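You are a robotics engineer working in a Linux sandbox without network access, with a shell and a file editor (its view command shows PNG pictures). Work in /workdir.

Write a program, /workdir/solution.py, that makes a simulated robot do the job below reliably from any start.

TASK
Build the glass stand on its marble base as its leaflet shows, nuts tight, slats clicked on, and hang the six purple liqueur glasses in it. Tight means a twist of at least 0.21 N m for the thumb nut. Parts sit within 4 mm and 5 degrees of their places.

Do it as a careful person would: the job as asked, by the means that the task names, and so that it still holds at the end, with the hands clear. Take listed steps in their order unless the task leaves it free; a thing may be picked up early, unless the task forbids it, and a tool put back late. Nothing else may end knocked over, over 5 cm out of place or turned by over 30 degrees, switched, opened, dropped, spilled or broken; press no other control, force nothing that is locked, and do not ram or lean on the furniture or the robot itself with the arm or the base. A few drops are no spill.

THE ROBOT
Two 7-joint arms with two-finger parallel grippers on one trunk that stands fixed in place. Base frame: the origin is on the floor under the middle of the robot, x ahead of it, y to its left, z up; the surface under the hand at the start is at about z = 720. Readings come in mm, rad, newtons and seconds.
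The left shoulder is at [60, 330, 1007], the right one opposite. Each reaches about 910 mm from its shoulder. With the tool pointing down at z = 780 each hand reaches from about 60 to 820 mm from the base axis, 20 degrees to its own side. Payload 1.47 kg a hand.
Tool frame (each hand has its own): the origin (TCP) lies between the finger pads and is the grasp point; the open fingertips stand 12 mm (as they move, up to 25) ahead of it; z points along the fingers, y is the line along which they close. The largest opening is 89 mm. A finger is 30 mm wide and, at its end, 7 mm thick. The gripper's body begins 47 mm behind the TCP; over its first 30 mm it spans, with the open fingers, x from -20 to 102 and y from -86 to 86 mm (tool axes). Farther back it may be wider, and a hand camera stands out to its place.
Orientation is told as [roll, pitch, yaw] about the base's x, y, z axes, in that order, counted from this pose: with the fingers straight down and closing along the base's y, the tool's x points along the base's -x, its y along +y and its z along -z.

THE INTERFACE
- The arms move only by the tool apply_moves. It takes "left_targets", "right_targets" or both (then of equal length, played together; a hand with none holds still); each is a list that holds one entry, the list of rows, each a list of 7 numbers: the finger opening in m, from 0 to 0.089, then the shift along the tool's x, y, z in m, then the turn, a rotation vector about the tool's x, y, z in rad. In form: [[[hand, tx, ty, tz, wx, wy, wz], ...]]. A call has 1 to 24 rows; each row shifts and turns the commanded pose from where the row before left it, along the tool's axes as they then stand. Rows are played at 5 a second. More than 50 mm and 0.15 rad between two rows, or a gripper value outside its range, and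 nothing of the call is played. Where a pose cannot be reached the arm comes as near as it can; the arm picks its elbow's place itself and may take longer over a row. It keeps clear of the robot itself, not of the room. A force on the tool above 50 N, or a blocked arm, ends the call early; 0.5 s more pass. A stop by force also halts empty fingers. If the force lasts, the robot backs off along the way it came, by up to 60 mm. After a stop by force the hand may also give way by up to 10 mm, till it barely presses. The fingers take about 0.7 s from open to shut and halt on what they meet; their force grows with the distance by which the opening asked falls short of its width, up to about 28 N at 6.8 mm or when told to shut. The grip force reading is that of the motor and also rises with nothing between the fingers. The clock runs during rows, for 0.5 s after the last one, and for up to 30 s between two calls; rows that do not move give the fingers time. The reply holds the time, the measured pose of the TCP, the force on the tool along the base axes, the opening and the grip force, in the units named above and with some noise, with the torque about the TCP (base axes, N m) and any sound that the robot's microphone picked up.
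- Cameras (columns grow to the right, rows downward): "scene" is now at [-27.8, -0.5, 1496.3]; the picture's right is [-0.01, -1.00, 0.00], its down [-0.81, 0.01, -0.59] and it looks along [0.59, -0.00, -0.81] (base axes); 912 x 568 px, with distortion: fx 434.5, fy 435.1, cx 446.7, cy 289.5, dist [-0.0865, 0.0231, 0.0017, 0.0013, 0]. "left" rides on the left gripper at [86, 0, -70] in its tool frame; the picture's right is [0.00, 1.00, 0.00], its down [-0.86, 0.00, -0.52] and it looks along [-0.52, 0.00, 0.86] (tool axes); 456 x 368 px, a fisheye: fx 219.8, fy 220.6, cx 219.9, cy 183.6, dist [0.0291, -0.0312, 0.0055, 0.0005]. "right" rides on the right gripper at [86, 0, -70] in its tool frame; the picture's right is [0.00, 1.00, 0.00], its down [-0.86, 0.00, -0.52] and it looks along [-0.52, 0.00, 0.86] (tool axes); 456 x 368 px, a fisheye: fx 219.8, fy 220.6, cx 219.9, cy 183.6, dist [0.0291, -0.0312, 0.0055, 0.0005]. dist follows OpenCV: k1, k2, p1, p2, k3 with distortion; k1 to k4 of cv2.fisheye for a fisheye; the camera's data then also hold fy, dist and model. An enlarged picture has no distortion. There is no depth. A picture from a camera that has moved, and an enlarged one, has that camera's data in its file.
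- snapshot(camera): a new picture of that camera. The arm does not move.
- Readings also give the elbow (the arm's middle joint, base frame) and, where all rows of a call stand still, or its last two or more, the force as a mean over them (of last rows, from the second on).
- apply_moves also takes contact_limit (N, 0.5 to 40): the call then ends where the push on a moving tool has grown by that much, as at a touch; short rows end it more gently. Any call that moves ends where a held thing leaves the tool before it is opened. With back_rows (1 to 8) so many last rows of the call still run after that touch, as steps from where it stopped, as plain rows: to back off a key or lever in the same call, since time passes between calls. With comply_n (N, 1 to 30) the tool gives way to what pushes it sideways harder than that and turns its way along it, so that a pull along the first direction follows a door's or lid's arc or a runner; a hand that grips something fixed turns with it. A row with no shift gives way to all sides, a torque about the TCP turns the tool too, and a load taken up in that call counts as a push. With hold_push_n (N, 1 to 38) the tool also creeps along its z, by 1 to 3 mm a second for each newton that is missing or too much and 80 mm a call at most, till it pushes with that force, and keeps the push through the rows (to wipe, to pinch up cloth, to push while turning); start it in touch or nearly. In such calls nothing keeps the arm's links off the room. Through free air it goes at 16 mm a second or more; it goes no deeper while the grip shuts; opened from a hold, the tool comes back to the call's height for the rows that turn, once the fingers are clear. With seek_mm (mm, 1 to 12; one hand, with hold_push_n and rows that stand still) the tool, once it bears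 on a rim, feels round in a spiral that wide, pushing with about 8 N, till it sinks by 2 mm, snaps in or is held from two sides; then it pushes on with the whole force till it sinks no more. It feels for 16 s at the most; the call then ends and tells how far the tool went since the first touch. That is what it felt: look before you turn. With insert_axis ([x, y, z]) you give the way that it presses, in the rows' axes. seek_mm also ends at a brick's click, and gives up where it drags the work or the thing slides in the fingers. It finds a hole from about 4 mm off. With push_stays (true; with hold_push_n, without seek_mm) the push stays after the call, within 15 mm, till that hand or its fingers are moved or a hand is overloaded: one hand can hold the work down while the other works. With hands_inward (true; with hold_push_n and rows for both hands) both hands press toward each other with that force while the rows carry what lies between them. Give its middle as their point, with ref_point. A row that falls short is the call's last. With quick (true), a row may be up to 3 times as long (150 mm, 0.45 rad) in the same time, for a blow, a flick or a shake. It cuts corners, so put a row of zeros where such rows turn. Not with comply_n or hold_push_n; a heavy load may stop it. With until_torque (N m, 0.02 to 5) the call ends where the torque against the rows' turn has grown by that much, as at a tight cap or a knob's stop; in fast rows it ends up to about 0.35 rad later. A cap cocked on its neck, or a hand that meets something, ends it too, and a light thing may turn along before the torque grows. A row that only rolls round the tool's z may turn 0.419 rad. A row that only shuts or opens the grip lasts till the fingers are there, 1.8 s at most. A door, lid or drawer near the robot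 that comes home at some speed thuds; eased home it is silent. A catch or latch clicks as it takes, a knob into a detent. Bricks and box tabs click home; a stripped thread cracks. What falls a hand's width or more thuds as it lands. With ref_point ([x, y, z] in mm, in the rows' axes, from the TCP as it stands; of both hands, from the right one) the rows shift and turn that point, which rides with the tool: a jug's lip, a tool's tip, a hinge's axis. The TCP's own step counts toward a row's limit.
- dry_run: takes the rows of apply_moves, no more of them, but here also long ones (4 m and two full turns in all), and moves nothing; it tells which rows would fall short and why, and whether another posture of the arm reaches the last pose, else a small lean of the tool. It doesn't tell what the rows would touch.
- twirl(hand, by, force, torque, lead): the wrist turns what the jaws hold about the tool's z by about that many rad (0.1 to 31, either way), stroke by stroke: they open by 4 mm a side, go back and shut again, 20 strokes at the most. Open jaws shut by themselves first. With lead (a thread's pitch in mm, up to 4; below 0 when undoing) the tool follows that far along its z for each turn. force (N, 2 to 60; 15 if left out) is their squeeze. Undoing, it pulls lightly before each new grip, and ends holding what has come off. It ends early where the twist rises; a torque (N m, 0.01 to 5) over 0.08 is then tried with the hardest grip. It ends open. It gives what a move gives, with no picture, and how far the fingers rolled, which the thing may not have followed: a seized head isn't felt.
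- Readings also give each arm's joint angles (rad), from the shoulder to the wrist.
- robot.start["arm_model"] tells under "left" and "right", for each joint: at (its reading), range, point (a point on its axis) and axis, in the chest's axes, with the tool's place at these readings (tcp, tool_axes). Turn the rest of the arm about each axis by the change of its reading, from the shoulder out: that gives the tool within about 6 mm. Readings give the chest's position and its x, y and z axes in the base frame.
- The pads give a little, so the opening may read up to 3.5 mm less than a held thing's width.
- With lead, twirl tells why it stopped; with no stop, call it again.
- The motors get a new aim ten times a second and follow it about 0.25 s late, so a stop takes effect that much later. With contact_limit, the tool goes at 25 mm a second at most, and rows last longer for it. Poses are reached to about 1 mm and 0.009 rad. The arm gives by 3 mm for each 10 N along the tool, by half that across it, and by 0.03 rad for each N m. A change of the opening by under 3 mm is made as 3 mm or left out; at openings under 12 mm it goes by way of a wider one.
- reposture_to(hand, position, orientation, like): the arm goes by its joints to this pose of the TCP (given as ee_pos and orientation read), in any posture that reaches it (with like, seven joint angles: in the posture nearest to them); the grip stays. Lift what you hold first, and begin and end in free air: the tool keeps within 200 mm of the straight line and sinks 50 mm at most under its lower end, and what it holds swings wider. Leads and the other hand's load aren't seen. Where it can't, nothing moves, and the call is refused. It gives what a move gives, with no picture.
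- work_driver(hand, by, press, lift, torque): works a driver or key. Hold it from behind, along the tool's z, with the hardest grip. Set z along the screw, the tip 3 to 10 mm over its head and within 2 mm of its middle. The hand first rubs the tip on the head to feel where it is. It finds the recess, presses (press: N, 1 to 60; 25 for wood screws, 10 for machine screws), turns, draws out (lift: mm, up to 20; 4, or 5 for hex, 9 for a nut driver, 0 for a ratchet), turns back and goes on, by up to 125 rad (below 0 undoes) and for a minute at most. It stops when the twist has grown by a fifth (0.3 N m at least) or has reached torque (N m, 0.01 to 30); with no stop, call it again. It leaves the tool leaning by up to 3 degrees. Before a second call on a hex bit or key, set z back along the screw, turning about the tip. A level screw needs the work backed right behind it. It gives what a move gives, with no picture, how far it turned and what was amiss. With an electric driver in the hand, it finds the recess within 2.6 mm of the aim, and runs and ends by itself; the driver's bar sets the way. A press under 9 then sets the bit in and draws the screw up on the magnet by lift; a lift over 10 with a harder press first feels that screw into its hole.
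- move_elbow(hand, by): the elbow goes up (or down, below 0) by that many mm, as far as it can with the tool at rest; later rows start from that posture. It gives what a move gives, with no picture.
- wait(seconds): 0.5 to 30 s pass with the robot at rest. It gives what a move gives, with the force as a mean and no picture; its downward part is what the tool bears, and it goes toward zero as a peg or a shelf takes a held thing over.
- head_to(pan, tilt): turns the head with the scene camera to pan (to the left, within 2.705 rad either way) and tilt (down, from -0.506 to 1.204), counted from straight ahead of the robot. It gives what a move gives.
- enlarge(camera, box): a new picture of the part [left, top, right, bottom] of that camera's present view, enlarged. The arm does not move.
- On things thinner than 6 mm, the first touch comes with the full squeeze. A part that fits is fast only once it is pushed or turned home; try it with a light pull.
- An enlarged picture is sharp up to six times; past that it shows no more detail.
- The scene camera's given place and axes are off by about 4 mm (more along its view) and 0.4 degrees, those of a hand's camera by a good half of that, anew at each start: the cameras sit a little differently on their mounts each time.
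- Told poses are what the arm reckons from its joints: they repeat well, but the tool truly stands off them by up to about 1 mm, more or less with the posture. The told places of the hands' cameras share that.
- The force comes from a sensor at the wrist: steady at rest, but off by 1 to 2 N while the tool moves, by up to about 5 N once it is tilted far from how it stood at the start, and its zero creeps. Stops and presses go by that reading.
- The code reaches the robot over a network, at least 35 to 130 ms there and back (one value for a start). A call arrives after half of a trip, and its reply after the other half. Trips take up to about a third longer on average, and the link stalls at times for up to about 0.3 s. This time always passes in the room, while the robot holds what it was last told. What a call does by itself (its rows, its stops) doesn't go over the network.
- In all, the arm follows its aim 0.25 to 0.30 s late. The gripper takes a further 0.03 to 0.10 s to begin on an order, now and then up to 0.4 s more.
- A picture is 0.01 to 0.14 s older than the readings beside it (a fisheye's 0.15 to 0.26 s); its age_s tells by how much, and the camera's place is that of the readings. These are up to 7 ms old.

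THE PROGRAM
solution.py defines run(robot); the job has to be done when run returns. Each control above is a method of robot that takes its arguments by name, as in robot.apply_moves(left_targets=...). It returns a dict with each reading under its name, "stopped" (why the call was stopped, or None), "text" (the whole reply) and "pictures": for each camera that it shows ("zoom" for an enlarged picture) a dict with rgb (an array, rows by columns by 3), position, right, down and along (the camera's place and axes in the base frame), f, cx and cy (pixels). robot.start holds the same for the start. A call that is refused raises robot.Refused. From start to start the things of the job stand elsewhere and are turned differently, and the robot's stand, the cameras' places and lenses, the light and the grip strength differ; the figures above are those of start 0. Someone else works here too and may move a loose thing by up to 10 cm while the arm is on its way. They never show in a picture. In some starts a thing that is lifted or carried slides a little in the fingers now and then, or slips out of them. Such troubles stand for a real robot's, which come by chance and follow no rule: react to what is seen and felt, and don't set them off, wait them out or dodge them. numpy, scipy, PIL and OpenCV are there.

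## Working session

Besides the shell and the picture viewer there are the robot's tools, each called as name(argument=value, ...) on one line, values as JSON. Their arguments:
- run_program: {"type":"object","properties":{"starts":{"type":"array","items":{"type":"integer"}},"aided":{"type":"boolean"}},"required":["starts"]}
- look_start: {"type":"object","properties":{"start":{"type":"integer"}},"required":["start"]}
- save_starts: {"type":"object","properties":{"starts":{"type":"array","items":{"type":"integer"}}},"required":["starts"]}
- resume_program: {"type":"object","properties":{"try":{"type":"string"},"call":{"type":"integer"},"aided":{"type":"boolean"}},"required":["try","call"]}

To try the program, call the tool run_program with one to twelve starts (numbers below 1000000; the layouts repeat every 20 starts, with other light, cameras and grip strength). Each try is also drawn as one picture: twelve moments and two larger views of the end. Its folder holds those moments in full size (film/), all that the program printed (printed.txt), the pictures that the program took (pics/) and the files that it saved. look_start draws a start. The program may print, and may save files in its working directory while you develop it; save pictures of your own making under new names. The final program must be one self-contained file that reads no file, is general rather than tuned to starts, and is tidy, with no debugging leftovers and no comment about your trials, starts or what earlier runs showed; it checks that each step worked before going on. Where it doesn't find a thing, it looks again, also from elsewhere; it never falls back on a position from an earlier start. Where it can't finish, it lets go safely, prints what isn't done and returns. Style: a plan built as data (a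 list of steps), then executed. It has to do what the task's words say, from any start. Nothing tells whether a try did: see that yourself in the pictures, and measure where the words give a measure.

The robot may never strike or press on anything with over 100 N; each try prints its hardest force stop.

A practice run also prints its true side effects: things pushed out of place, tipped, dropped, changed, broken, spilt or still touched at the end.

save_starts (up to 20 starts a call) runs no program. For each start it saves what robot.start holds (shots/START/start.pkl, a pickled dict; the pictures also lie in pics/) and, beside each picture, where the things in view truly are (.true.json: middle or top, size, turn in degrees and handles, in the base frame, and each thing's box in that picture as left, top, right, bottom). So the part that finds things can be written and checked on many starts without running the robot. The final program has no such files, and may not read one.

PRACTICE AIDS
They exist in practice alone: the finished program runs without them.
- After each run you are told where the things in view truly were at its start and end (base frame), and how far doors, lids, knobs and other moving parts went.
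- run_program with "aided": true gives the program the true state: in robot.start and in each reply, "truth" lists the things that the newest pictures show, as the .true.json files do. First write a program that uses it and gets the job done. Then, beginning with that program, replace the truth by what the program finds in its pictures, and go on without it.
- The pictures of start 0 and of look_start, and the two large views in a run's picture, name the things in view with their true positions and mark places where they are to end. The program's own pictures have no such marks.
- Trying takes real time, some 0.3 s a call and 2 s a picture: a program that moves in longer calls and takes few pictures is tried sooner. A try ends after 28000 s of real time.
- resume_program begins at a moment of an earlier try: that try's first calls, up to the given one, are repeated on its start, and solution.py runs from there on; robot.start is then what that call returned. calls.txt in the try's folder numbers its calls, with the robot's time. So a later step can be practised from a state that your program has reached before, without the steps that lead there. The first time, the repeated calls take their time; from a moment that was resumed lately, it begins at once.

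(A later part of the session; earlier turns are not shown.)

```bash
cd /workdir; ls -la . src dev runs
```

```text
.:
total 48
drwxr-xr-x 10 agent agent 4096 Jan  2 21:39 .
drwxr-xr-x 22 root  root  4096 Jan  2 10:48 ..
drwxr-xr-x  2 agent agent 4096 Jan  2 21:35 data
drwxr-xr-x  3 agent agent 4096 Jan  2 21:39 dev
drwxr-xr-x  2 agent agent 4096 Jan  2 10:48 pics
drwxr-xr-x 29 agent agent 4096 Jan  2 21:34 runs
drwxr-xr-x 22 agent agent 4096 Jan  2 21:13 shots
-rw-r--r--  1 agent agent 1388 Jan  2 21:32 solution.py
drwxr-xr-x  2 agent agent 4096 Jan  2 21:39 src
drwxr-xr-x  3 agent agent 4096 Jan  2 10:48 start0
drwxr-xr-x  2 agent agent 4096 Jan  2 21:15 view

dev:
total 96
drwxr-xr-x  3 agent agent  4096 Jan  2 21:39 .
drwxr-xr-x 10 agent agent  4096 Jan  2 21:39 ..
drwxr-xr-x  2 agent agent  4096 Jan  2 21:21 __pycache__
-rwxr-xr-x  1 agent agent   234 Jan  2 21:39 build.sh
-rw-r--r--  1 agent agent  2090 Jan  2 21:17 cam.py
-rw-r--r--  1 agent agent  1032 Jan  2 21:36 col.py
-rw-r--r--  1 agent agent 24154 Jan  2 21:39 core.py
-rw-r--r--  1 agent agent  2536 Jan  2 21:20 ex.py
-rw-r--r--  1 agent agent  1205 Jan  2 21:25 m0.py
-rw-r--r--  1 agent agent  1019 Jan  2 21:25 m1.py
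-rw-r--r--  1 agent agent  2178 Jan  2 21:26 m2.py
-rw-r--r--  1 agent agent  5078 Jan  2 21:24 meas.py
-rw-r--r--  1 agent agent   313 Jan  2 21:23 mlog.py
-rw-r--r--  1 agent agent   598 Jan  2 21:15 mont.py
-rw-r--r--  1 agent agent   981 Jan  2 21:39 off.py
-rw-r--r--  1 agent agent  1073 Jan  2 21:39 t1.py
-rw-r--r--  1 agent agent   641 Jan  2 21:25 x1.pkl
-rw-r--r--  1 agent agent  1878 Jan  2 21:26 x2.pkl

runs:
total 116
drwxr-xr-x 29 agent agent 4096 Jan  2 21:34 .
drwxr-xr-x 10 agent agent 4096 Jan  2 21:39 ..
drwxr-xr-x  3 agent agent 4096 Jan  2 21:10 001_start0
drwxr-xr-x  4 agent agent 4096 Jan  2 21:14 003_start4
drwxr-xr-x  4 agent agent 4096 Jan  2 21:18 004_start4
drwxr-xr-x  4 agent agent 4096 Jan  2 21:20 005_start4
drwxr-xr-x  4 agent agent 4096 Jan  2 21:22 006_start4
drwxr-xr-x  4 agent agent 4096 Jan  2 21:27 007_start4
drwxr-xr-x  4 agent agent 4096 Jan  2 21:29 008_start4
drwxr-xr-x  4 agent agent 4096 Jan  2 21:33 009_start0
drwxr-xr-x  4 agent agent 4096 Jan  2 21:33 009_start1
drwxr-xr-x  4 agent agent 4096 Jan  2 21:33 009_start2
drwxr-xr-x  4 agent agent 4096 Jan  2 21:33 009_start3
drwxr-xr-x  4 agent agent 4096 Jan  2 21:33 009_start4
drwxr-xr-x  4 agent agent 4096 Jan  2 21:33 009_start5
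drwxr-xr-x  4 agent agent 4096 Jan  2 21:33 009_start6
drwxr-xr-x  4 agent agent 4096 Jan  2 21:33 009_start7
drwxr-xr-x  4 agent agent 4096 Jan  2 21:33 009_start8
drwxr-xr-x  4 agent agent 4096 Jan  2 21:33 009_start9
drwxr-xr-x  4 agent agent 4096 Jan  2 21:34 010_start10
drwxr-xr-x  4 agent agent 4096 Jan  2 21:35 010_start11
drwxr-xr-x  4 agent agent 4096 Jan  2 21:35 010_start12
drwxr-xr-x  4 agent agent 4096 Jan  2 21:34 010_start13
drwxr-xr-x  4 agent agent 4096 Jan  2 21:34 010_start14
drwxr-xr-x  4 agent agent 4096 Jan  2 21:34 010_start15
drwxr-xr-x  4 agent agent 4096 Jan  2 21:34 010_start16
drwxr-xr-x  4 agent agent 4096 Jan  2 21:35 010_start17
drwxr-xr-x  4 agent agent 4096 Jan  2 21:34 010_start18
drwxr-xr-x  4 agent agent 4096 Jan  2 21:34 010_start19

src:
total 32
drwxr-xr-x  2 agent agent  4096 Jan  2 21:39 .
drwxr-xr-x 10 agent agent  4096 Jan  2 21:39 ..
-rw-r--r--  1 agent agent 11929 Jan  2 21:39 a_geometry.py
-rw-r--r--  1 agent agent 12225 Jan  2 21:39 b_vision.py
```

```bash
cd /workdir; cat src/a_geometry.py
```

```text
"""Builds the glass stand on its marble base and hangs the six liqueur glasses in it.

Lengths are in mm and angles in rad. A pose is a 4 x 4 matrix in the robot's base frame. A part's own frame
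has its origin in the middle of its underside; the stand's frame lies on the table, with x along the beam.
"""
from dataclasses import dataclass, field
from functools import cached_property

import cv2
import numpy as np
from scipy.ndimage import gaussian_filter1d, maximum_filter
from scipy.spatial.transform import Rotation

# The kit, and where the leaflet puts its parts in the stand's frame.
TABLE = 720.0
SLAB_SIZE, SLAB_TOP, SOCKET_TOP = (281.0, 140.0), 20.0, 40.0
POST_X, POST_LENGTH, STUD_LENGTH = 118.0, 112.0, 31.0
BEAM_HEIGHT, TENON_HEIGHT, TENON_X = 18.0, 14.0, (78.0, 26.0, -26.0, -78.0)
NUT_HEIGHT, THREAD_PITCH = 16.0, 1.25
SLAT_LENGTH, SLAT_PLATE, SLAT_HEIGHT = 136.0, 7.0, 21.0
GLASS_HEIGHT, GLASS_X, GLASS_Y = 110.0, (52.0, 0.0, -52.0), 48.0
POST_TOP = SLAB_TOP + POST_LENGTH
STUD_TOP = POST_TOP + STUD_LENGTH
BEAM_TOP = POST_TOP + BEAM_HEIGHT


class Trouble(Exception):
    """A step did not work out."""


# ---------------------------------------------------------------------------------------------- poses

def frame(x=0.0, y=0.0, z=0.0, yaw=0.0):
    c, s = np.cos(yaw), np.sin(yaw)
    return np.array([[c, -s, 0, x], [s, c, 0, y], [0, 0, 1, z], [0, 0, 0, 1.0]])


def pose_of(axes, position):
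    pose = np.eye(4)
    pose[:3, :3], pose[:3, 3] = axes, position
    return pose


def turn(vector):
    return Rotation.from_rotvec(vector).as_matrix()


def turn_between(a, b):
    """The rotation vector, in base axes, that takes pose a's axes to pose b's."""
    return Rotation.from_matrix(b[:3, :3] @ a[:3, :3].T).as_rotvec()


def inverse(pose):
    return np.linalg.inv(pose)


def carry(pose, points):
    return np.asarray(points, float) @ pose[:3, :3].T + pose[:3, 3]


def nudged(pose, step, pivot=(0, 0, 0)):
    """The pose shifted by step[:3] and turned by step[3:], in base axes, about its own point `pivot`."""
    point, spin = carry(pose, pivot), turn(step[3:6])
    return pose_of(spin @ pose[:3, :3], point + spin @ (pose[:3, 3] - point) + step[:3])


def shifted(pose, x=0.0, y=0.0, z=0.0):
    return frame(x, y, z) @ pose


def heading(pose):
    """The yaw of a part or of a tool, read from its y axis."""
    return np.arctan2(-pose[0, 1], pose[1, 1])


def lean(pose):
    return np.arccos(min(1.0, abs(pose[2, 2])))


def wrap(angle, period=2 * np.pi):
    return (angle + period / 2) % period - period / 2


def apart(a, b):
    return np.linalg.norm(a[:2, 3] - b[:2, 3])


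def ramp(value, zero, one):
    return np.clip((value - zero) / (one - zero), 0, 1)


# --------------------------------------------------------------------------------------------- shapes

def rectangle(length, width, x=0.0, y=0.0):
    return np.array([[1, -1], [1, 1], [-1, 1], [-1, -1]]) * [length / 2, width / 2] + [x, y]


def circle(diameter, x=0.0, corners=24):
    angles = np.arange(corners) * 2 * np.pi / corners
    return np.c_[np.cos(angles), np.sin(angles)] * diameter / 2 + [x, 0]


def rounded(length, width, radius):
    arcs = circle(2 * radius, corners=16)[np.arange(17) % 16]
    middles = rectangle(length - 2 * radius, width - 2 * radius)[[1, 2, 3, 0]]
    return np.vstack([middle + arcs[4 * i:4 * i + 5] for i, middle in enumerate(middles)])


class Shape:
    """A body as points along its edges, to match with pictures, and as convex solids, which hide things.

    Each point has the normals of the two faces that meet there. A soft edge shows only as an outline.
    """

    def __init__(self):
        self.points, self.tangents, self.faces = np.zeros((0, 3)), np.zeros((0, 3)), np.zeros((0, 2, 3))
        self.soft, self.solids = np.zeros(0, bool), []

    def edge(self, a, b, faces, soft=False):
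        a, b = np.array(a, float), np.array(b, float)
        length = np.linalg.norm(b - a)
        count = max(1, int(length))
        self.points = np.r_[self.points, a + np.outer((np.arange(count) + 0.5) / count, b - a)]
        self.tangents = np.r_[self.tangents, [(b - a) / length] * count]
        self.faces = np.r_[self.faces, [faces] * count]
        self.soft = np.r_[self.soft, [soft] * count]

    def prism(self, outline, low, high, top_outline=None, soft=(), hidden=()):
        """Adds an upright prism or frustum; `soft` and `hidden` name its "top", "side" or "bottom" edges."""
        under = np.c_[outline, np.full(len(outline), low)]
        over = np.c_[outline if top_outline is None else top_outline, np.full(len(outline), high)]
        normals = np.cross(np.roll(under, -1, 0) - under, over - under)
        normals /= np.linalg.norm(normals, axis=1, keepdims=True)
        for i in range(len(outline)):
            edges = {"top": (over[i - 1], over[i], [[0, 0, 1], normals[i - 1]]),
                     "side": (under[i], over[i], [normals[i], normals[i - 1]]),
                     "bottom": (under[i - 1], under[i], [[0, 0, -1], normals[i - 1]])}
            for name, edge in edges.items():
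                if name not in hidden:
                    self.edge(*edge, soft=name in soft)
        self.solids.append((np.r_[normals, [[0, 0, 1], [0, 0, -1]]], np.r_[(normals * under).sum(1), high, -low]))
        return self

    def hole(self, outline, z):
        for a, b in zip(outline, np.roll(outline, -1, 0)):
            self.edge([*a, z], [*b, z], [[0, 0, 1], [0, 0, 1]])
        return self

    def solids_at(self, pose, margin=0.0):
        turned = [(normals @ pose[:3, :3].T, offsets) for normals, offsets in self.solids]
        return [(normals, offsets + normals @ pose[:3, 3] + margin) for normals, offsets in turned]

    @cached_property
    def cloud(self):
        """The edge points thinned to one in each 4 mm cube, for clearance checks."""
        return self.points[np.unique(np.round(self.points / 4), axis=0, return_index=True)[1]]

    @cached_property
    def middle(self):
        return (self.points.min(0) + self.points.max(0)) / 2


def add_socket(shape, x):
    return shape.prism(rectangle(31.6, 31.6, x), SLAB_TOP, SOCKET_TOP).hole(rectangle(25.4, 25.4, x), SOCKET_TOP)


def base_shape():
    shape = Shape().prism(rectangle(*SLAB_SIZE), 2, SLAB_TOP, hidden=("bottom", "side"))
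    return add_socket(add_socket(shape, POST_X), -POST_X)


def add_stud(shape, low, high):
    shape.prism(circle(7.8), low, high - 1.5, soft=("side",), hidden=("top",))
    return shape.prism(circle(7.8), high - 1.5, high, circle(5.8), hidden=("side", "bottom"))


def post_shape():
    return add_stud(Shape().prism(rectangle(23.0, 23.0), 0, POST_LENGTH), POST_LENGTH, POST_LENGTH + STUD_LENGTH)


def beam_shape():
    shape = Shape().prism(rectangle(266.0, 23.7), 0, BEAM_HEIGHT)
    for x in TENON_X:
        shape.prism(rectangle(16.6, 7.4, x), BEAM_HEIGHT, BEAM_HEIGHT + TENON_HEIGHT)
    return shape.hole(circle(9.55, POST_X), BEAM_HEIGHT).hole(circle(9.55, -POST_X), BEAM_HEIGHT)


def nut_shape():
    return Shape().prism(circle(29.1, corners=12), 6, NUT_HEIGHT, soft=("side",)).hole(circle(8.6), NUT_HEIGHT)


def slat_shape():
    shape = Shape().prism(rounded(38.0, SLAT_LENGTH, 8.8), 0, SLAT_PLATE, soft=("side",))
    return shape.prism(rectangle(38.0, 23.7), SLAT_PLATE, SLAT_HEIGHT).hole(rectangle(18.9, 8.9), SLAT_HEIGHT)


def glass_shape():
    shape = Shape().prism(circle(36.0, corners=48), 108, GLASS_HEIGHT, soft=("top", "side", "bottom"))
    profile = [(0, 27), (10, 30.5), (22, 32), (35, 30), (46, 22), (55, 8), (62, 5), (100, 5)]
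    for (low, under), (high, over) in zip(profile, profile[1:]):
        shape.prism(circle(under), low, high, circle(over), soft=("side", "bottom"),
                    hidden=("top", "bottom") if low else ("top",))
    return shape


def at_heights(outline, *heights):
    return np.array([[x, y, z] for z in heights for x, y in outline], float)


def lattice(xs, ys):
    return [(x, y) for x in xs for y in ys]


@dataclass(eq=False)
class Kind:
    """A kind of part: its shape, how it is spotted and how it is held."""
    name: str
    count: int
    shape: Shape
    period: float          # the yaw after which it looks the same
    yaws: int              # so many yaws are tried within that period
    probes: list           # (colour, weight, points); a negative weight means "not this colour"
    width: float = 0.0     # between the fingers
    tips: float = 0.0      # the height of the fingertips on it

    @property
    def height(self):
        return self.shape.points[:, 2].max()


BASE = Kind("base", 1, base_shape(), np.pi, 90, [
    ("brass", 1, at_heights(np.r_[rectangle(28, 28, POST_X), rectangle(28, 28, -POST_X)], 38)),
    ("marble", 1, at_heights(lattice((-130, -65, 0, 65, 130), (-60, -30, 30, 60)), 20)),
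    ("marble", -0.5, at_heights(lattice((-100, -30, 30, 100), (-82, 82)), 20))])
POST = Kind("post", 2, post_shape(), np.pi / 2, 1, [
    ("walnut", 1, at_heights(circle(17, corners=4), 10, 35, 60, 85, 108)),
    ("brass", 1, at_heights([(0, 0)], 120, 126, 132, 138)),
    ("walnut", -0.3, at_heights(circle(44, corners=8), 112))], width=23.5, tips=85)
BEAM = Kind("beam", 1, beam_shape(), np.pi, 120, [
    ("walnut", 1, at_heights(lattice(np.linspace(-128, 128, 9), (-7, 7)), 18)),
    ("walnut", -0.5, at_heights(lattice((-125, -60, 0, 60, 125), (-22, 22)), 10)),
    ("walnut", -0.3, at_heights(lattice((-142, 142), (0,)), 10))], width=24, tips=4)
NUT = Kind("nut", 2, nut_shape(), np.pi / 6, 1, [
    ("brass", 1, at_heights(circle(21, corners=10), 16)),
    ("brass", -0.7, at_heights(circle(42, corners=10), 12))], width=28, tips=6)
SLAT = Kind("slat", 4, slat_shape(), np.pi, 36, [
    ("beech", 1, at_heights(lattice((-13, 13), (-60, -42, -24, 24, 42, 60)), 7)),
    ("beech", -0.5, at_heights(lattice((-27, 27), (-55, -30, 30, 55)), 4)),
    ("beech", -0.3, at_heights(lattice((-8, 8), (-76, 76)), 4)),
    ("dark", 0.5, at_heights(lattice((-5, 0, 5), (0,)), 21))], width=24, tips=8)
GLASS = Kind("glass", 6, glass_shape(), np.pi / 12, 1, [
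    ("purple", 1, at_heights(circle(29, corners=12), 109)),
    ("purple", 0.7, at_heights(circle(16, corners=4), 15, 35)),
    ("purple", -0.5, at_heights(circle(44, corners=12), 109))], width=36, tips=101)
PARTS = (POST, BEAM, NUT, SLAT, GLASS)


def fingertip(opening):
    """How far the fingertips stand ahead of the TCP at this opening."""
    return float(np.interp(opening, (0, 12, 24, 36, 50, 70, 89), (24, 24.9, 24.8, 24.2, 22.8, 18.5, 12)))


def hand_boxes(opening):
    """The gripper as boxes (low corner, high corner) in the tool frame; each reaches back to the wrist."""
    tip, half = fingertip(opening), opening / 2
    knuckle = np.interp(opening, (0, 24, 44, 89), (52, 63, 72, 87))
    boxes = [((-32, -54, -250), (32, 54, -46)), ((-40, -54, -250), (40, 54, -80)),
             ((-62, -25, -250), (0, 25, -83)), ((0, -16, -250), (105, 16, -64))]
    for low, high, depth, wide in ((half, half + 7, tip, 15), (half, half + 13, tip - 10, 15),
                                   (half, half + 20, tip - 38, 19), (half, half + 34, tip - 50, 19),
                                   (half, knuckle, tip - 60, 9)):
        boxes += [((-wide, low, -250), (wide, high, depth)), ((-wide, -high, -250), (wide, -low, depth))]
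    return np.array(boxes, float)


def box_solid(pose, low, high):
    normals = np.r_[pose[:3, :3].T, -pose[:3, :3].T]
    return normals, np.r_[high, -np.asarray(low)] + normals @ pose[:3, 3]


def behind(points, eye, solids):
    """Which points have one of the convex solids between themselves and the eye."""
    hidden, rays = np.zeros(len(points), bool), eye - points
    for normals, offsets in solids:
        rate = rays @ normals.T
        cross = (offsets - points @ normals.T) / np.where(np.abs(rate) < 1e-9, 1e-9, rate)
        hidden |= np.where(rate < 0, cross, 0).max(1) < np.where(rate < 0, 1, cross).min(1)
    return hidden
```

```bash
cd /workdir; cat src/b_vision.py; cat dev/build.sh; cat dev/off.py; cat dev/t1.py
```

```text
# --------------------------------------------------------------------------------------------- vision

def chroma(rgb):
    """Redness and yellowness of each pixel, whatever its brightness."""
    logs = np.log(cv2.GaussianBlur(rgb.astype(np.float32), (0, 0), 0.9) + 4)
    return np.stack([logs[..., 0] - logs[..., 1], logs[..., 1] - logs[..., 2]], -1)


def camera_pose(picture):
    left, _, right = np.linalg.svd(np.array([picture["right"], picture["down"], picture["along"]], float).T)
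    return pose_of(left @ right, picture["position"])


class Camera:
    """One camera: its lens, the colour it gives the table, and the error of its told place."""

    def __init__(self, robot, name):
        self.robot, self.name, self.lens = robot, name, robot.start["pictures"][name]
        self.correction = np.eye(4)
        self.size = np.array(self.lens["rgb"].shape[1::-1])
        table = at_heights(lattice(range(300, 700, 6), range(-400, 400, 6)), TABLE)
        u, v = np.clip(self.pixels(camera_pose(self.lens), table), 0, self.size - 1).astype(int).T
        colours = chroma(self.lens["rgb"])[v, u][self.lens["rgb"][v, u, 1] > 70]
        self.tint = np.array([0.09, 0.15])
        for radius in (0.12, 0.08, 0.05, 0.05):
            near = colours[np.linalg.norm(colours - self.tint, axis=1) < radius]
            self.tint = np.median(near, axis=0) if len(near) else self.tint

    def pixels(self, told, points):
        """About where the points lie in the camera's whole picture; good enough for aiming."""
        local = carry(inverse(told), points)
        radius = np.hypot(local[:, 0], local[:, 1]) + 1e-9
        angle = np.minimum(np.arctan2(radius, local[:, 2]), 1.4)
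        spread = angle if self.lens["model"] == "fisheye" else np.tan(angle)
        return local[:, :2] * (spread / radius)[:, None] * self.lens["f"] + [self.lens["cx"], self.lens["cy"]]

    def enlarge(self, told, points, blockers=()):
        """An enlarged view that takes in the points."""
        pixels = self.pixels(told, points)
        middle = (pixels.min(0) + pixels.max(0)) / 2
        half = np.clip(np.ptp(pixels, axis=0) / 2, 32, self.size / 2 - 2)
        middle = np.clip(middle, half + 1, self.size - half - 1)
        box = [float(value) for value in np.r_[middle - half, middle + half]]
        return View(self.robot.enlarge(camera=self.name, box=box)["pictures"]["zoom"], self, blockers)


class View:
    """An enlarged picture, with the solids known to block parts of it."""

    def __init__(self, picture, camera, blockers=()):
        self.rgb, self.camera, self.blockers = picture["rgb"], camera, list(blockers)
        self.told, self.focal = camera_pose(picture), picture["f"]
        self.centre = np.array([picture["cx"], picture["cy"]])
        self.size = np.array(self.rgb.shape[1::-1])

    @property
    def pose(self):
        return self.told @ self.camera.correction

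    def project(self, points, pose=None):
        pose = self.pose if pose is None else pose
        local = (points - pose[:3, 3]) @ pose[:3, :3]
        return local[..., :2] / np.maximum(local[..., 2:], 1.0) * self.focal + self.centre

    def shows(self, points, border=4):
        pixels = self.project(points)
        inside = ((pixels > border) & (pixels < self.size - border)).all(-1)
        return inside & ~behind(points, self.pose[:3, 3], self.blockers)

    def scale(self, point):
        """Pixels to a millimetre at this point."""
        return self.focal / max(1.0, (point - self.pose[:3, 3]) @ self.pose[:3, 2])

    @cached_property
    def lab(self):
        return cv2.cvtColor(self.rgb.astype(np.float32) / 255, cv2.COLOR_RGB2Lab)

    @cached_property
    def colours(self):
        """For each material, how much each pixel looks like it, from 0 to 1."""
        red, yellow = np.moveaxis(chroma(self.rgb) - self.camera.tint.astype(np.float32), -1, 0)
        hue, strength = np.degrees(np.arctan2(red, yellow)), np.hypot(red, yellow)
        light = cv2.GaussianBlur(self.lab[..., 0], (0, 0), 0.9)
        pale = (strength < 0.15) & (light > 30)
        shade = light / (np.median(light[pale]) if pale.mean() > 0.02 else 65.0)
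        around = cv2.dilate(light, np.ones((25, 25), np.uint8))
        return {
            "brass": ramp(yellow, 0.12, 0.28) * ramp(hue, 27, 20) * ramp(hue, -30, -20),
            "beech": ramp(strength, 0.07, 0.15) * ramp(hue, 12, 20) * ramp(hue, 58, 48) * ramp(shade, 0.55, 0.75),
            "walnut": ramp(red, 0.03, 0.1) * ramp(hue, 24, 34) * ramp(hue, 110, 95) * ramp(shade, 0.95, 0.78),
            "purple": ramp(yellow, -0.13, -0.23) * ramp(red, -0.02, 0.05) * ramp(hue, 115, 130),
            "marble": ramp(yellow, -0.04, -0.09) * ramp(strength, 0.3, 0.22) * ramp(shade, 0.5, 0.7),
            "table": ramp(strength, 0.12, 0.08) * ramp(shade, 0.3, 0.45),
            "dark": ramp(light / (around + 1), 0.7, 0.45)}

    def colour_at(self, colour, points):
        """The likeness to that material at points given as a 2D array of places; NaN outside the picture."""
        pixels = self.project(points).astype(np.float32)
        return cv2.remap(self.colours[colour].astype(np.float32), pixels[..., 0], pixels[..., 1],
                         cv2.INTER_LINEAR, borderMode=cv2.BORDER_CONSTANT, borderValue=np.nan)


def spot(view, kind, middle, radius, floor=TABLE, cell=2.5):
    """Poses within `radius` of `middle` at which the colours suit an upright part, best first."""
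    pad = int(max(np.linalg.norm(points[:, :2], axis=1).max() for _, _, points in kind.probes) / cell) + 2
    half = int(radius / cell)
    steps = np.arange(-half - pad, half + pad + 1) * cell
    xs, ys = np.meshgrid(middle[0] + steps, middle[1] + steps, indexing="ij")
    layers = {(colour, z): np.nan_to_num(view.colour_at(colour, np.stack([xs, ys, 0 * xs + floor + z], -1)), nan=0.45)
              for colour, _, points in kind.probes for z in set(points[:, 2])}
    span = 2 * half + 1
    best, best_yaw = np.full((span, span), -1.0), np.zeros((span, span))
    for yaw in np.arange(kind.yaws) * kind.period / kind.yaws:
        score = np.zeros((span, span), np.float32)
        for colour, weight, points in kind.probes:
            cells = np.round(carry(frame(yaw=yaw), points)[:, :2] / cell).astype(int) + pad
            for (i, j), z in zip(cells, points[:, 2]):
                score += layers[colour, z][i:i + span, j:j + span] * (weight / len(points))
        best_yaw[score > best] = yaw
        best = np.maximum(best, score)
    best = cv2.GaussianBlur(best, (0, 0), 0.7) / sum(weight for _, weight, _ in kind.probes if weight > 0)
    peaks = np.argwhere((best == maximum_filter(best, 7)) & (best > 0.45))
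    peaks = sorted(peaks, key=lambda peak: -best[tuple(peak)])[:2 * kind.count + 3]
    return [frame(xs[i + pad, j + pad], ys[i + pad, j + pad], floor, best_yaw[i, j]) for i, j in peaks]


def match_edges(view, shape, pose, eye, reach):
    """For the shape's visible edge points: the point, the normal in the picture, the edge found, its strength."""
    local_eye = carry(inverse(pose), eye[:3, 3])
    facing = np.einsum("ijk,ik->ij", shape.faces, local_eye - shape.points) > 0
    chosen = np.flatnonzero(np.where(shape.soft, facing[:, 0] ^ facing[:, 1], facing.any(1)))
    chosen = chosen[view.shows(carry(pose, shape.points[chosen]), 6)]
    chosen = chosen[::1 + len(chosen) // 700]
    chosen = chosen[~behind(shape.points[chosen], local_eye, shape.solids_at(np.eye(4), -0.3))]
    points = shape.points[chosen]
    pixels = view.project(carry(pose, points), eye)
    along = view.project(carry(pose, points + shape.tangents[chosen]), eye) - pixels
    length = np.linalg.norm(along, axis=1)
    keep = length > 0.3 * view.scale(carry(pose, shape.middle))
    points, pixels, along = points[keep], pixels[keep], along[keep] / length[keep, None]
    normals = along[:, ::-1] * [1, -1]
    if not len(points):
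        return points, normals, pixels, np.zeros(0)
    offsets = np.arange(-int(reach) - 3.0, int(reach) + 4.0)
    profile = 0
    for side in (-2.0, 0.0, 2.0):
        grid = (pixels[:, None] + normals[:, None] * offsets[:, None] + side * along[:, None]).astype(np.float32)
        profile = profile + cv2.remap(view.lab, grid[..., 0], grid[..., 1], cv2.INTER_LINEAR,
                                      borderMode=cv2.BORDER_REPLICATE) / 3
    slope = np.sqrt((gaussian_filter1d(profile, 1.0, axis=1, order=1) ** 2 * [1, 3, 3]).sum(2))
    peak = (slope >= np.roll(slope, 1, 1)) & (slope >= np.roll(slope, -1, 1)) & (np.abs(offsets) <= reach)
    merit = np.sqrt(slope) * peak * np.exp(-0.5 * (offsets / reach) ** 2)
    rows, best = np.arange(len(points)), np.clip(merit.argmax(1), 1, len(offsets) - 2)
    before, at, after = slope[rows, best - 1], slope[rows, best], slope[rows, best + 1]
    offset = offsets[best] + np.clip(0.5 * (before - after) / np.minimum(before - 2 * at + after, -1e-6), -0.5, 0.5)
    return points, normals, pixels + normals * offset[:, None], ramp(at, 0.4, 1.6) * (merit.max(1) > 0)


@dataclass
class Fit:
    pose: np.ndarray
    quality: float       # the share of the visible edge points that lie on an edge of the picture
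    points: int


def fit(shape, pose, views, freedom, search=3.0, camera_freedom=None):
    """Moves the shape till its edges lie on those in the views.

    `freedom` is the spread expected of its shift and turn, in base axes; `search` is how far, in mm, edges are
    first looked for. With `camera_freedom`, the correction of the views' camera is fitted too.
    """
    spread = np.r_[freedom, np.zeros(6) if camera_freedom is None else camera_freedom].astype(float)
    free = np.flatnonzero(spread)
    scales = [view.scale(carry(pose, shape.middle)) for view in views]
    least = [max(2.0, 0.4 * scale) for scale in scales]

    def unpack(values):
        step = np.zeros(12)
        step[free] = values * spread[free]
        return nudged(pose, step[:6], shape.middle), nudged(np.eye(4), step[6:])

    def misses(values, matches):
        moved, change = unpack(values)
        return np.concatenate([((view.project(carry(moved, points), view.pose @ change) - found) * normals).sum(1)
                               for view, (points, normals, found, _) in zip(views, matches)])

    values = np.zeros(len(free))
    for share in (1.0, 0.7, 0.45, 0.25, 0.12, 0.0):
        moved, change = unpack(values)
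        reaches = [max(low, share * search * scale) for low, scale in zip(least, scales)]
        matches = [match_edges(view, shape, moved, view.pose @ change, reach) for view, reach in zip(views, reaches)]
        strength = np.concatenate([match[3] for match in matches])
        reach = np.concatenate([np.full(len(match[3]), reach) for match, reach in zip(matches, reaches)])
        if len(strength) < 12:
            return Fit(pose, 0.0, 0)
        miss = misses(values, matches)
        slopes = np.array([misses(values + 0.01 * unit, matches) - miss for unit in np.eye(len(free))]).T / 0.01
        step = np.zeros(len(free))
        for _ in range(4):
            weight = strength / (1 + ((miss + slopes @ step) / (0.4 * reach)) ** 2) / (1.0 + reach) ** 2
            step = np.linalg.solve(slopes.T @ (slopes * weight[:, None]) + np.eye(len(free)),
                                   -slopes.T @ (weight * miss) - values)
        values = values + step
    moved, change = unpack(values)
    if camera_freedom is not None:
        views[0].camera.correction = views[0].camera.correction @ change
    quality = (strength * ramp(np.abs(miss + slopes @ step), 0.75 * reach, 0.4 * reach)).mean()
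    return Fit(moved, float(quality), len(strength))


def best_fit(shape, guesses, views, freedom, search=3.0):
    return max((fit(shape, guess, views, freedom, search) for guess in guesses), key=lambda result: result.quality)


def yaw_guesses(kind, pose):
    """The pose at several yaws, for parts whose colours do not tell how they are turned."""
    count = {POST: 6, NUT: 3}.get(kind, 1)
    return [pose @ frame(yaw=kind.period * i / count) for i in range(count)]


def upright(kind, shift, rise=0.0):
    """The freedom of a part that stands on something level."""
    return (shift, shift, rise, 0, 0, 0 if kind is GLASS else 0.15)


#!/bin/bash
# build.sh [dev-hook-file]  -> /workdir/solution.py ; always also dev/core.py
cd /workdir; cat src/*.py > dev/core.py
if [ -n "$1" ]; then cat dev/core.py dev/hooks.py $1 > solution.py; else cp dev/core.py solution.py; fi
import glob,pickle,time,sys
from core import *
from cam import load
from PIL import Image
class FakeRobot:
    def __init__(s,d):
        s.start={'pictures':{c:load(f'{d}/000_{c}.png') for c in ('scene','left','right')}}
def draw(im,view,shape,pose,col=(0,255,0)):
    pts=match_edges(view,shape,pose,view.pose,3)[0]
    for u in view.project(carry(pose,pts)): cv2.circle(im,tuple(np.round(u*16).astype(int)),8,col,-1,cv2.LINE_AA,4)
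def label(im,view,pose,t,col=(255,255,0)):
    u=view.project(pose[:3,3]); cv2.putText(im,t,tuple(int(a) for a in u),0,0.4,col,1,cv2.LINE_AA)
def sheet(ims,cols,out='/workdir/view/a.png',scale=1):
    h=max(i.shape[0] for i in ims); w=max(i.shape[1] for i in ims); W=np.zeros((h*((len(ims)+cols-1)//cols),w*cols,3),np.uint8)
    for k,i in enumerate(ims): W[(k//cols)*h:(k//cols)*h+i.shape[0],(k%cols)*w:(k%cols)*w+i.shape[1]]=i
    if scale!=1: W=cv2.resize(W,None,fx=scale,fy=scale,interpolation=cv2.INTER_AREA)
    Image.fromarray(W).save(out)
from off import *
np.set_printoptions(precision=2,suppress=True,linewidth=170)
ims=[]
for s in range(20):
    rb=FakeRobot(f'../data/{s}'); C={n:Camera(rb,n) for n in ('scene','left','right')}
    f=sorted(glob.glob(f'../data/{s}/*zoom.png'))
    v=View(load(f[0]),C['scene']); t=time.time()
    b=best_fit(BASE.shape,spot(v,BASE,(520,50),300,cell=4),[v],upright(BASE,5),5)
    print(s,'base',b.pose[:2,3],round(wrap(heading(b.pose),np.pi),3),round(b.quality,2),round(time.time()-t,1),[c.tint for c in C.values()])
    V=[View(load(x),C['scene']) for x in f[1:3]]
    for k in PARTS:
        t=time.time(); out=[]
        for v in V:
            for g in spot(v,k,b.pose[:2,3],420):
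                r=best_fit(k.shape,yaw_guesses(k,g),[v],upright(k,4),3); out.append(r)
        out.sort(key=lambda r:-r.quality); keep=[]
        for r in out:
            if all(apart(r.pose,q.pose)>25 for q in keep): keep.append(r)
        print('   ',k.name,np.array([r.quality for r in keep[:k.count]]),'|',np.array([r.quality for r in keep[k.count:k.count+3]]),round(time.time()-t,1))
```

```bash
cd /workdir; cat dev/ex.py; cat solution.py; cat dev/mont.py; cat dev/cam.py
```

```text
import numpy as np, sys, pickle, time
from scipy.spatial.transform import Rotation as Rot
sys.path.insert(0,'/workdir/dev')
from cam import project
R0=np.diag([-1.,1,-1])
def rot(yaw=0,pitch=0,roll=0): return Rot.from_euler('xyz',[roll,pitch,yaw]).as_matrix()@R0
class Arm:
    def __init__(s,robot,name):
        s.r=robot; s.n=name; s.last=robot.start; s.g=robot.start[name+'_grip_width']/1000; s.g=min(s.g,0.089)
    def pose(s):
        o=s.last[s.n+'_orientation']
        return np.array(s.last[s.n+'_ee_pos']),rot(o[2],o[1],o[0])
    def rows(s,p,R,step=40,g=None):
        p0,Ra=s.pose(); p=np.array(p,float)
        w=Rot.from_matrix(Ra.T@R).as_rotvec()
        n=int(max(1,np.ceil(np.linalg.norm(p-p0)/step),np.ceil(np.linalg.norm(w)/0.14)))
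        out=[]
        for i in range(n):
            Ri=Ra@Rot.from_rotvec(w*i/n).as_matrix()
            out.append([s.g]+list(Ri.T@(p-p0)/n/1000)+list(w/n))
        return [[float(v) for v in r] for r in out]
    def play(s,rows,**k):
        for i in range(0,len(rows),24):
            s.last=s.r.apply_moves(**{s.n+'_targets':[rows[i:i+24]]},**k)
            if s.last['stopped']: break
        return s.last
    def go(s,p,R,step=40,still=0,**k):
        return s.play(s.rows(p,R,step)+[[s.g,0,0,0,0,0,0]]*still,**k)
    def grip(s,mm):
        s.g=mm/1000; return s.play([[s.g,0,0,0,0,0,0]])
    def brief(s,tag=''):
        L=s.last; n=s.n
        print(tag,'t',L['time_s'],L[n+'_ee_pos'],L[n+'_orientation'],'F',L[n+'_ft_force'],'T',L[n+'_wrist_torque'],'w',L[n+'_grip_width'],L[n+'_grasp_force'],L['stopped'], [l for l in L['text'].split('\n') if not l.startswith(('left_','right_','time_s','chest','head'))])
    def zoom(s,X,half=38):
        if 'pictures' not in s.last or s.n not in s.last['pictures']: pic=s.r.snapshot(camera=s.n)['pictures'][s.n]
        else: pic=s.last['pictures'][s.n]
        u,v=project(pic,X); h=half*368/456
        return s.r.enlarge(camera=s.n,box=[int(u-half),int(v-h),int(u+half),int(v+h)])
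def aim(s,X,mm):
    p,R=s.pose()
    C=np.array([[0,1,0],[-0.856,0,-0.517],[-0.517,0,0.856]])@R.T
    cam={'position':p+R@[86,0,-70],'right':C[0],'down':C[1],'along':C[2],'f':219.8,'fy':220.6,'cx':219.9,'cy':183.6,'model':'fisheye','dist':[0.0291,-0.0312,0.0055,0.0005]}
    u,v=project(cam,X); h=max(30,220*mm/2/np.linalg.norm(np.array(X)-cam['position']))
    h=min(h,150); u=np.clip(u,h+1,455-h); v=np.clip(v,h+1,367-h)
    r=s.r.enlarge(camera=s.n,box=[float(u-h),float(v-h),float(u+h),float(v+h)])
    return r['pictures']['zoom']
Arm.aim=aim
import sys; sys.path.insert(0,'/workdir/dev')
from ex import *
def run(robot):
    L=Arm(robot,'left'); Rr=Arm(robot,'right')
    def szoom(pic,x0,x1,y0,y1):
        uv=project(pic,np.array([[x,y,z] for x in (x0,x1) for y in (y0,y1) for z in (720,850)],float))
        lo=np.clip(uv.min(0),1,[911,567]); hi=np.clip(uv.max(0),1,[911,567])
        robot.enlarge(camera='scene',box=[float(v) for v in (*lo,*hi)])
    L.brief(); print(robot.start['left_joint angles'],robot.start['right_joint angles'])
    if robot.start['left_joint angles'][6]>0:
        p=L.pose()[0]; p[2]=1020
        for yaw in (-1.5,-3,-4.5): L.go(p,rot(yaw))
    L.go([330,480,1000],rot(1.3)); Rr.go([330,-480,1000],rot(-1.3))
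    pic=robot.snapshot(camera='scene')['pictures']['scene']
    pan,tilt=robot.start['head pan, tilt']
    c=pic['position']+pic['along']*(720-pic['position'][2])/pic['along'][2]; print(c)
    szoom(pic,230,850,-400,520)
    szoom(pic,c[0]-270,c[0]+220,c[1]-20,c[1]+400)
    szoom(pic,c[0]-270,c[0]+300,c[1]-380,c[1]+50)
    for dx in (-130,70):
        L.go([min(c[0]+dx,650),c[1]+190,980],rot(1.0),still=1); L.aim([min(c[0]+dx,650),c[1]+190,760],300)
    L.go([330,480,1000],rot(1.3))
    for dx in (-130,70):
        Rr.go([min(c[0]+dx,650),c[1]-200,950],rot(-0.2),still=1); Rr.aim([min(c[0]+dx,650),c[1]-200,720],300)
    print(L.last['left_joint angles'],L.last['right_joint angles'])
import sys
from PIL import Image, ImageDraw
out=sys.argv[1]; cols=int(sys.argv[2]); fs=sys.argv[3:]
scale=1
if fs[0].startswith('x'): scale=float(fs[0][1:]); fs=fs[1:]
ims=[Image.open(f).convert('RGB') for f in fs]
if scale!=1: ims=[i.resize((int(i.width*scale),int(i.height*scale)),Image.LANCZOS) for i in ims]
w=max(i.width for i in ims); h=max(i.height for i in ims)
rows=(len(ims)+cols-1)//cols
W=Image.new('RGB',(w*cols,h*rows))
for k,i in enumerate(ims):
    ImageDraw.Draw(i).text((4,4),'/'.join(fs[k].split('/')[-3::2]),fill=(255,255,0))
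    W.paste(i,((k%cols)*w,(k//cols)*h))
W.save(out)
import numpy as np, cv2, json, pickle
from PIL import Image
def load(path):
    p=json.load(open(path.replace('.png','.json')))
    for k in ('position','right','down','along'): p[k]=np.array(p[k],float)
    p['rgb']=np.array(Image.open(path).convert('RGB'))
    return p
def R(p):
    M=np.array([p['right'],p['down'],p['along']],float).T
    u,_,vt=np.linalg.svd(M); return u@vt
def project(p,X):
    X=np.asarray(X,float); c=(X-p['position'])@R(p)
    x=c[...,0]/c[...,2]; y=c[...,1]/c[...,2]
    m=p.get('model'); d=p.get('dist')
    if m=='fisheye':
        r=np.hypot(c[...,0],c[...,1]); th=np.arctan2(r,c[...,2])
        td=th*(1+d[0]*th**2+d[1]*th**4+d[2]*th**6+d[3]*th**8)
        s=td/np.maximum(r,1e-9); x=c[...,0]*s; y=c[...,1]*s
    elif m=='radial':
        r2=x*x+y*y; k=1+d[0]*r2+d[1]*r2**2+d[4]*r2**3
        x,y=x*k+2*d[2]*x*y+d[3]*(r2+2*x*x), y*k+d[2]*(r2+2*y*y)+2*d[3]*x*y
    return np.stack([p['f']*x+p['cx'],p.get('fy',p['f'])*y+p['cy']],-1)
def ray(p,uv):
    uv=np.asarray(uv,float); K=np.array([[p['f'],0,p['cx']],[0,p.get('fy',p['f']),p['cy']],[0,0,1]])
    q=uv.reshape(-1,1,2); m=p.get('model')
    if m=='fisheye': n=cv2.fisheye.undistortPoints(q,K,np.array(p['dist'],float))
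    elif m=='radial': n=cv2.undistortPoints(q,K,np.array(p['dist'],float))
    else: n=(q-[p['cx'],p['cy']])/p['f']
    n=n.reshape(-1,2); d=np.c_[n,np.ones(len(n))]@R(p).T
    d/=np.linalg.norm(d,axis=1,keepdims=True)
    return d.reshape(uv.shape[:-1]+(3,))
def onz(p,uv,z):
    d=ray(p,uv); t=(z-p['position'][2])/d[...,2]
    return p['position']+d*t[...,None]
def tri(obs):
    A=np.zeros((3,3)); b=np.zeros(3)
    for p,uv in obs:
        d=ray(p,uv); M=np.eye(3)-np.outer(d,d); A+=M; b+=M@p['position']
    X=np.linalg.solve(A,b)
    return X,[float(np.linalg.norm(np.cross(ray(p,uv),X-p['position']))) for p,uv in obs]
def ortho(p,z,x0,x1,y0,y1,res):
    xs=np.arange(x1,x0,-res); ys=np.arange(y1,y0,-res)
    X=np.stack(np.broadcast_arrays(xs[:,None],ys[None,:],z),-1)
    uv=project(p,X).astype(np.float32)
    return cv2.remap(p['rgb'],uv[...,0],uv[...,1],cv2.INTER_CUBIC)
```

```bash
cd /workdir; python dev/mont.py view/a.png 4 x0.5 $(for s in 0 1 2 3 4 5 6 7 8 9 10 11 12 13 14 15 16 17 18 19; do ls data/$s/*zoom.png | head -1; done); python -c "
from PIL import Image; print(Image.open('/workdir/view/a.png').size)"; ls data/0 start0 start0/pics view
```

```text
(1824, 1430)
data/0:
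000_left.json
000_left.png
000_right.json
000_right.png
000_scene.json
000_scene.png
004_scene.json
004_scene.png
005_zoom.json
005_zoom.png
006_zoom.json
006_zoom.png
007_zoom.json
007_zoom.png
009_zoom.json
009_zoom.png
012_zoom.json
012_zoom.png
016_zoom.json
016_zoom.png
018_zoom.json
018_zoom.png

start0:
pics

start0/pics:
000_left.json
000_left.png
000_right.json
000_right.png
000_scene.json
000_scene.png

view:
a.png
b.png
c.png
starts0.png
starts1.png
starts2.png
starts3.png
starts4.png
```

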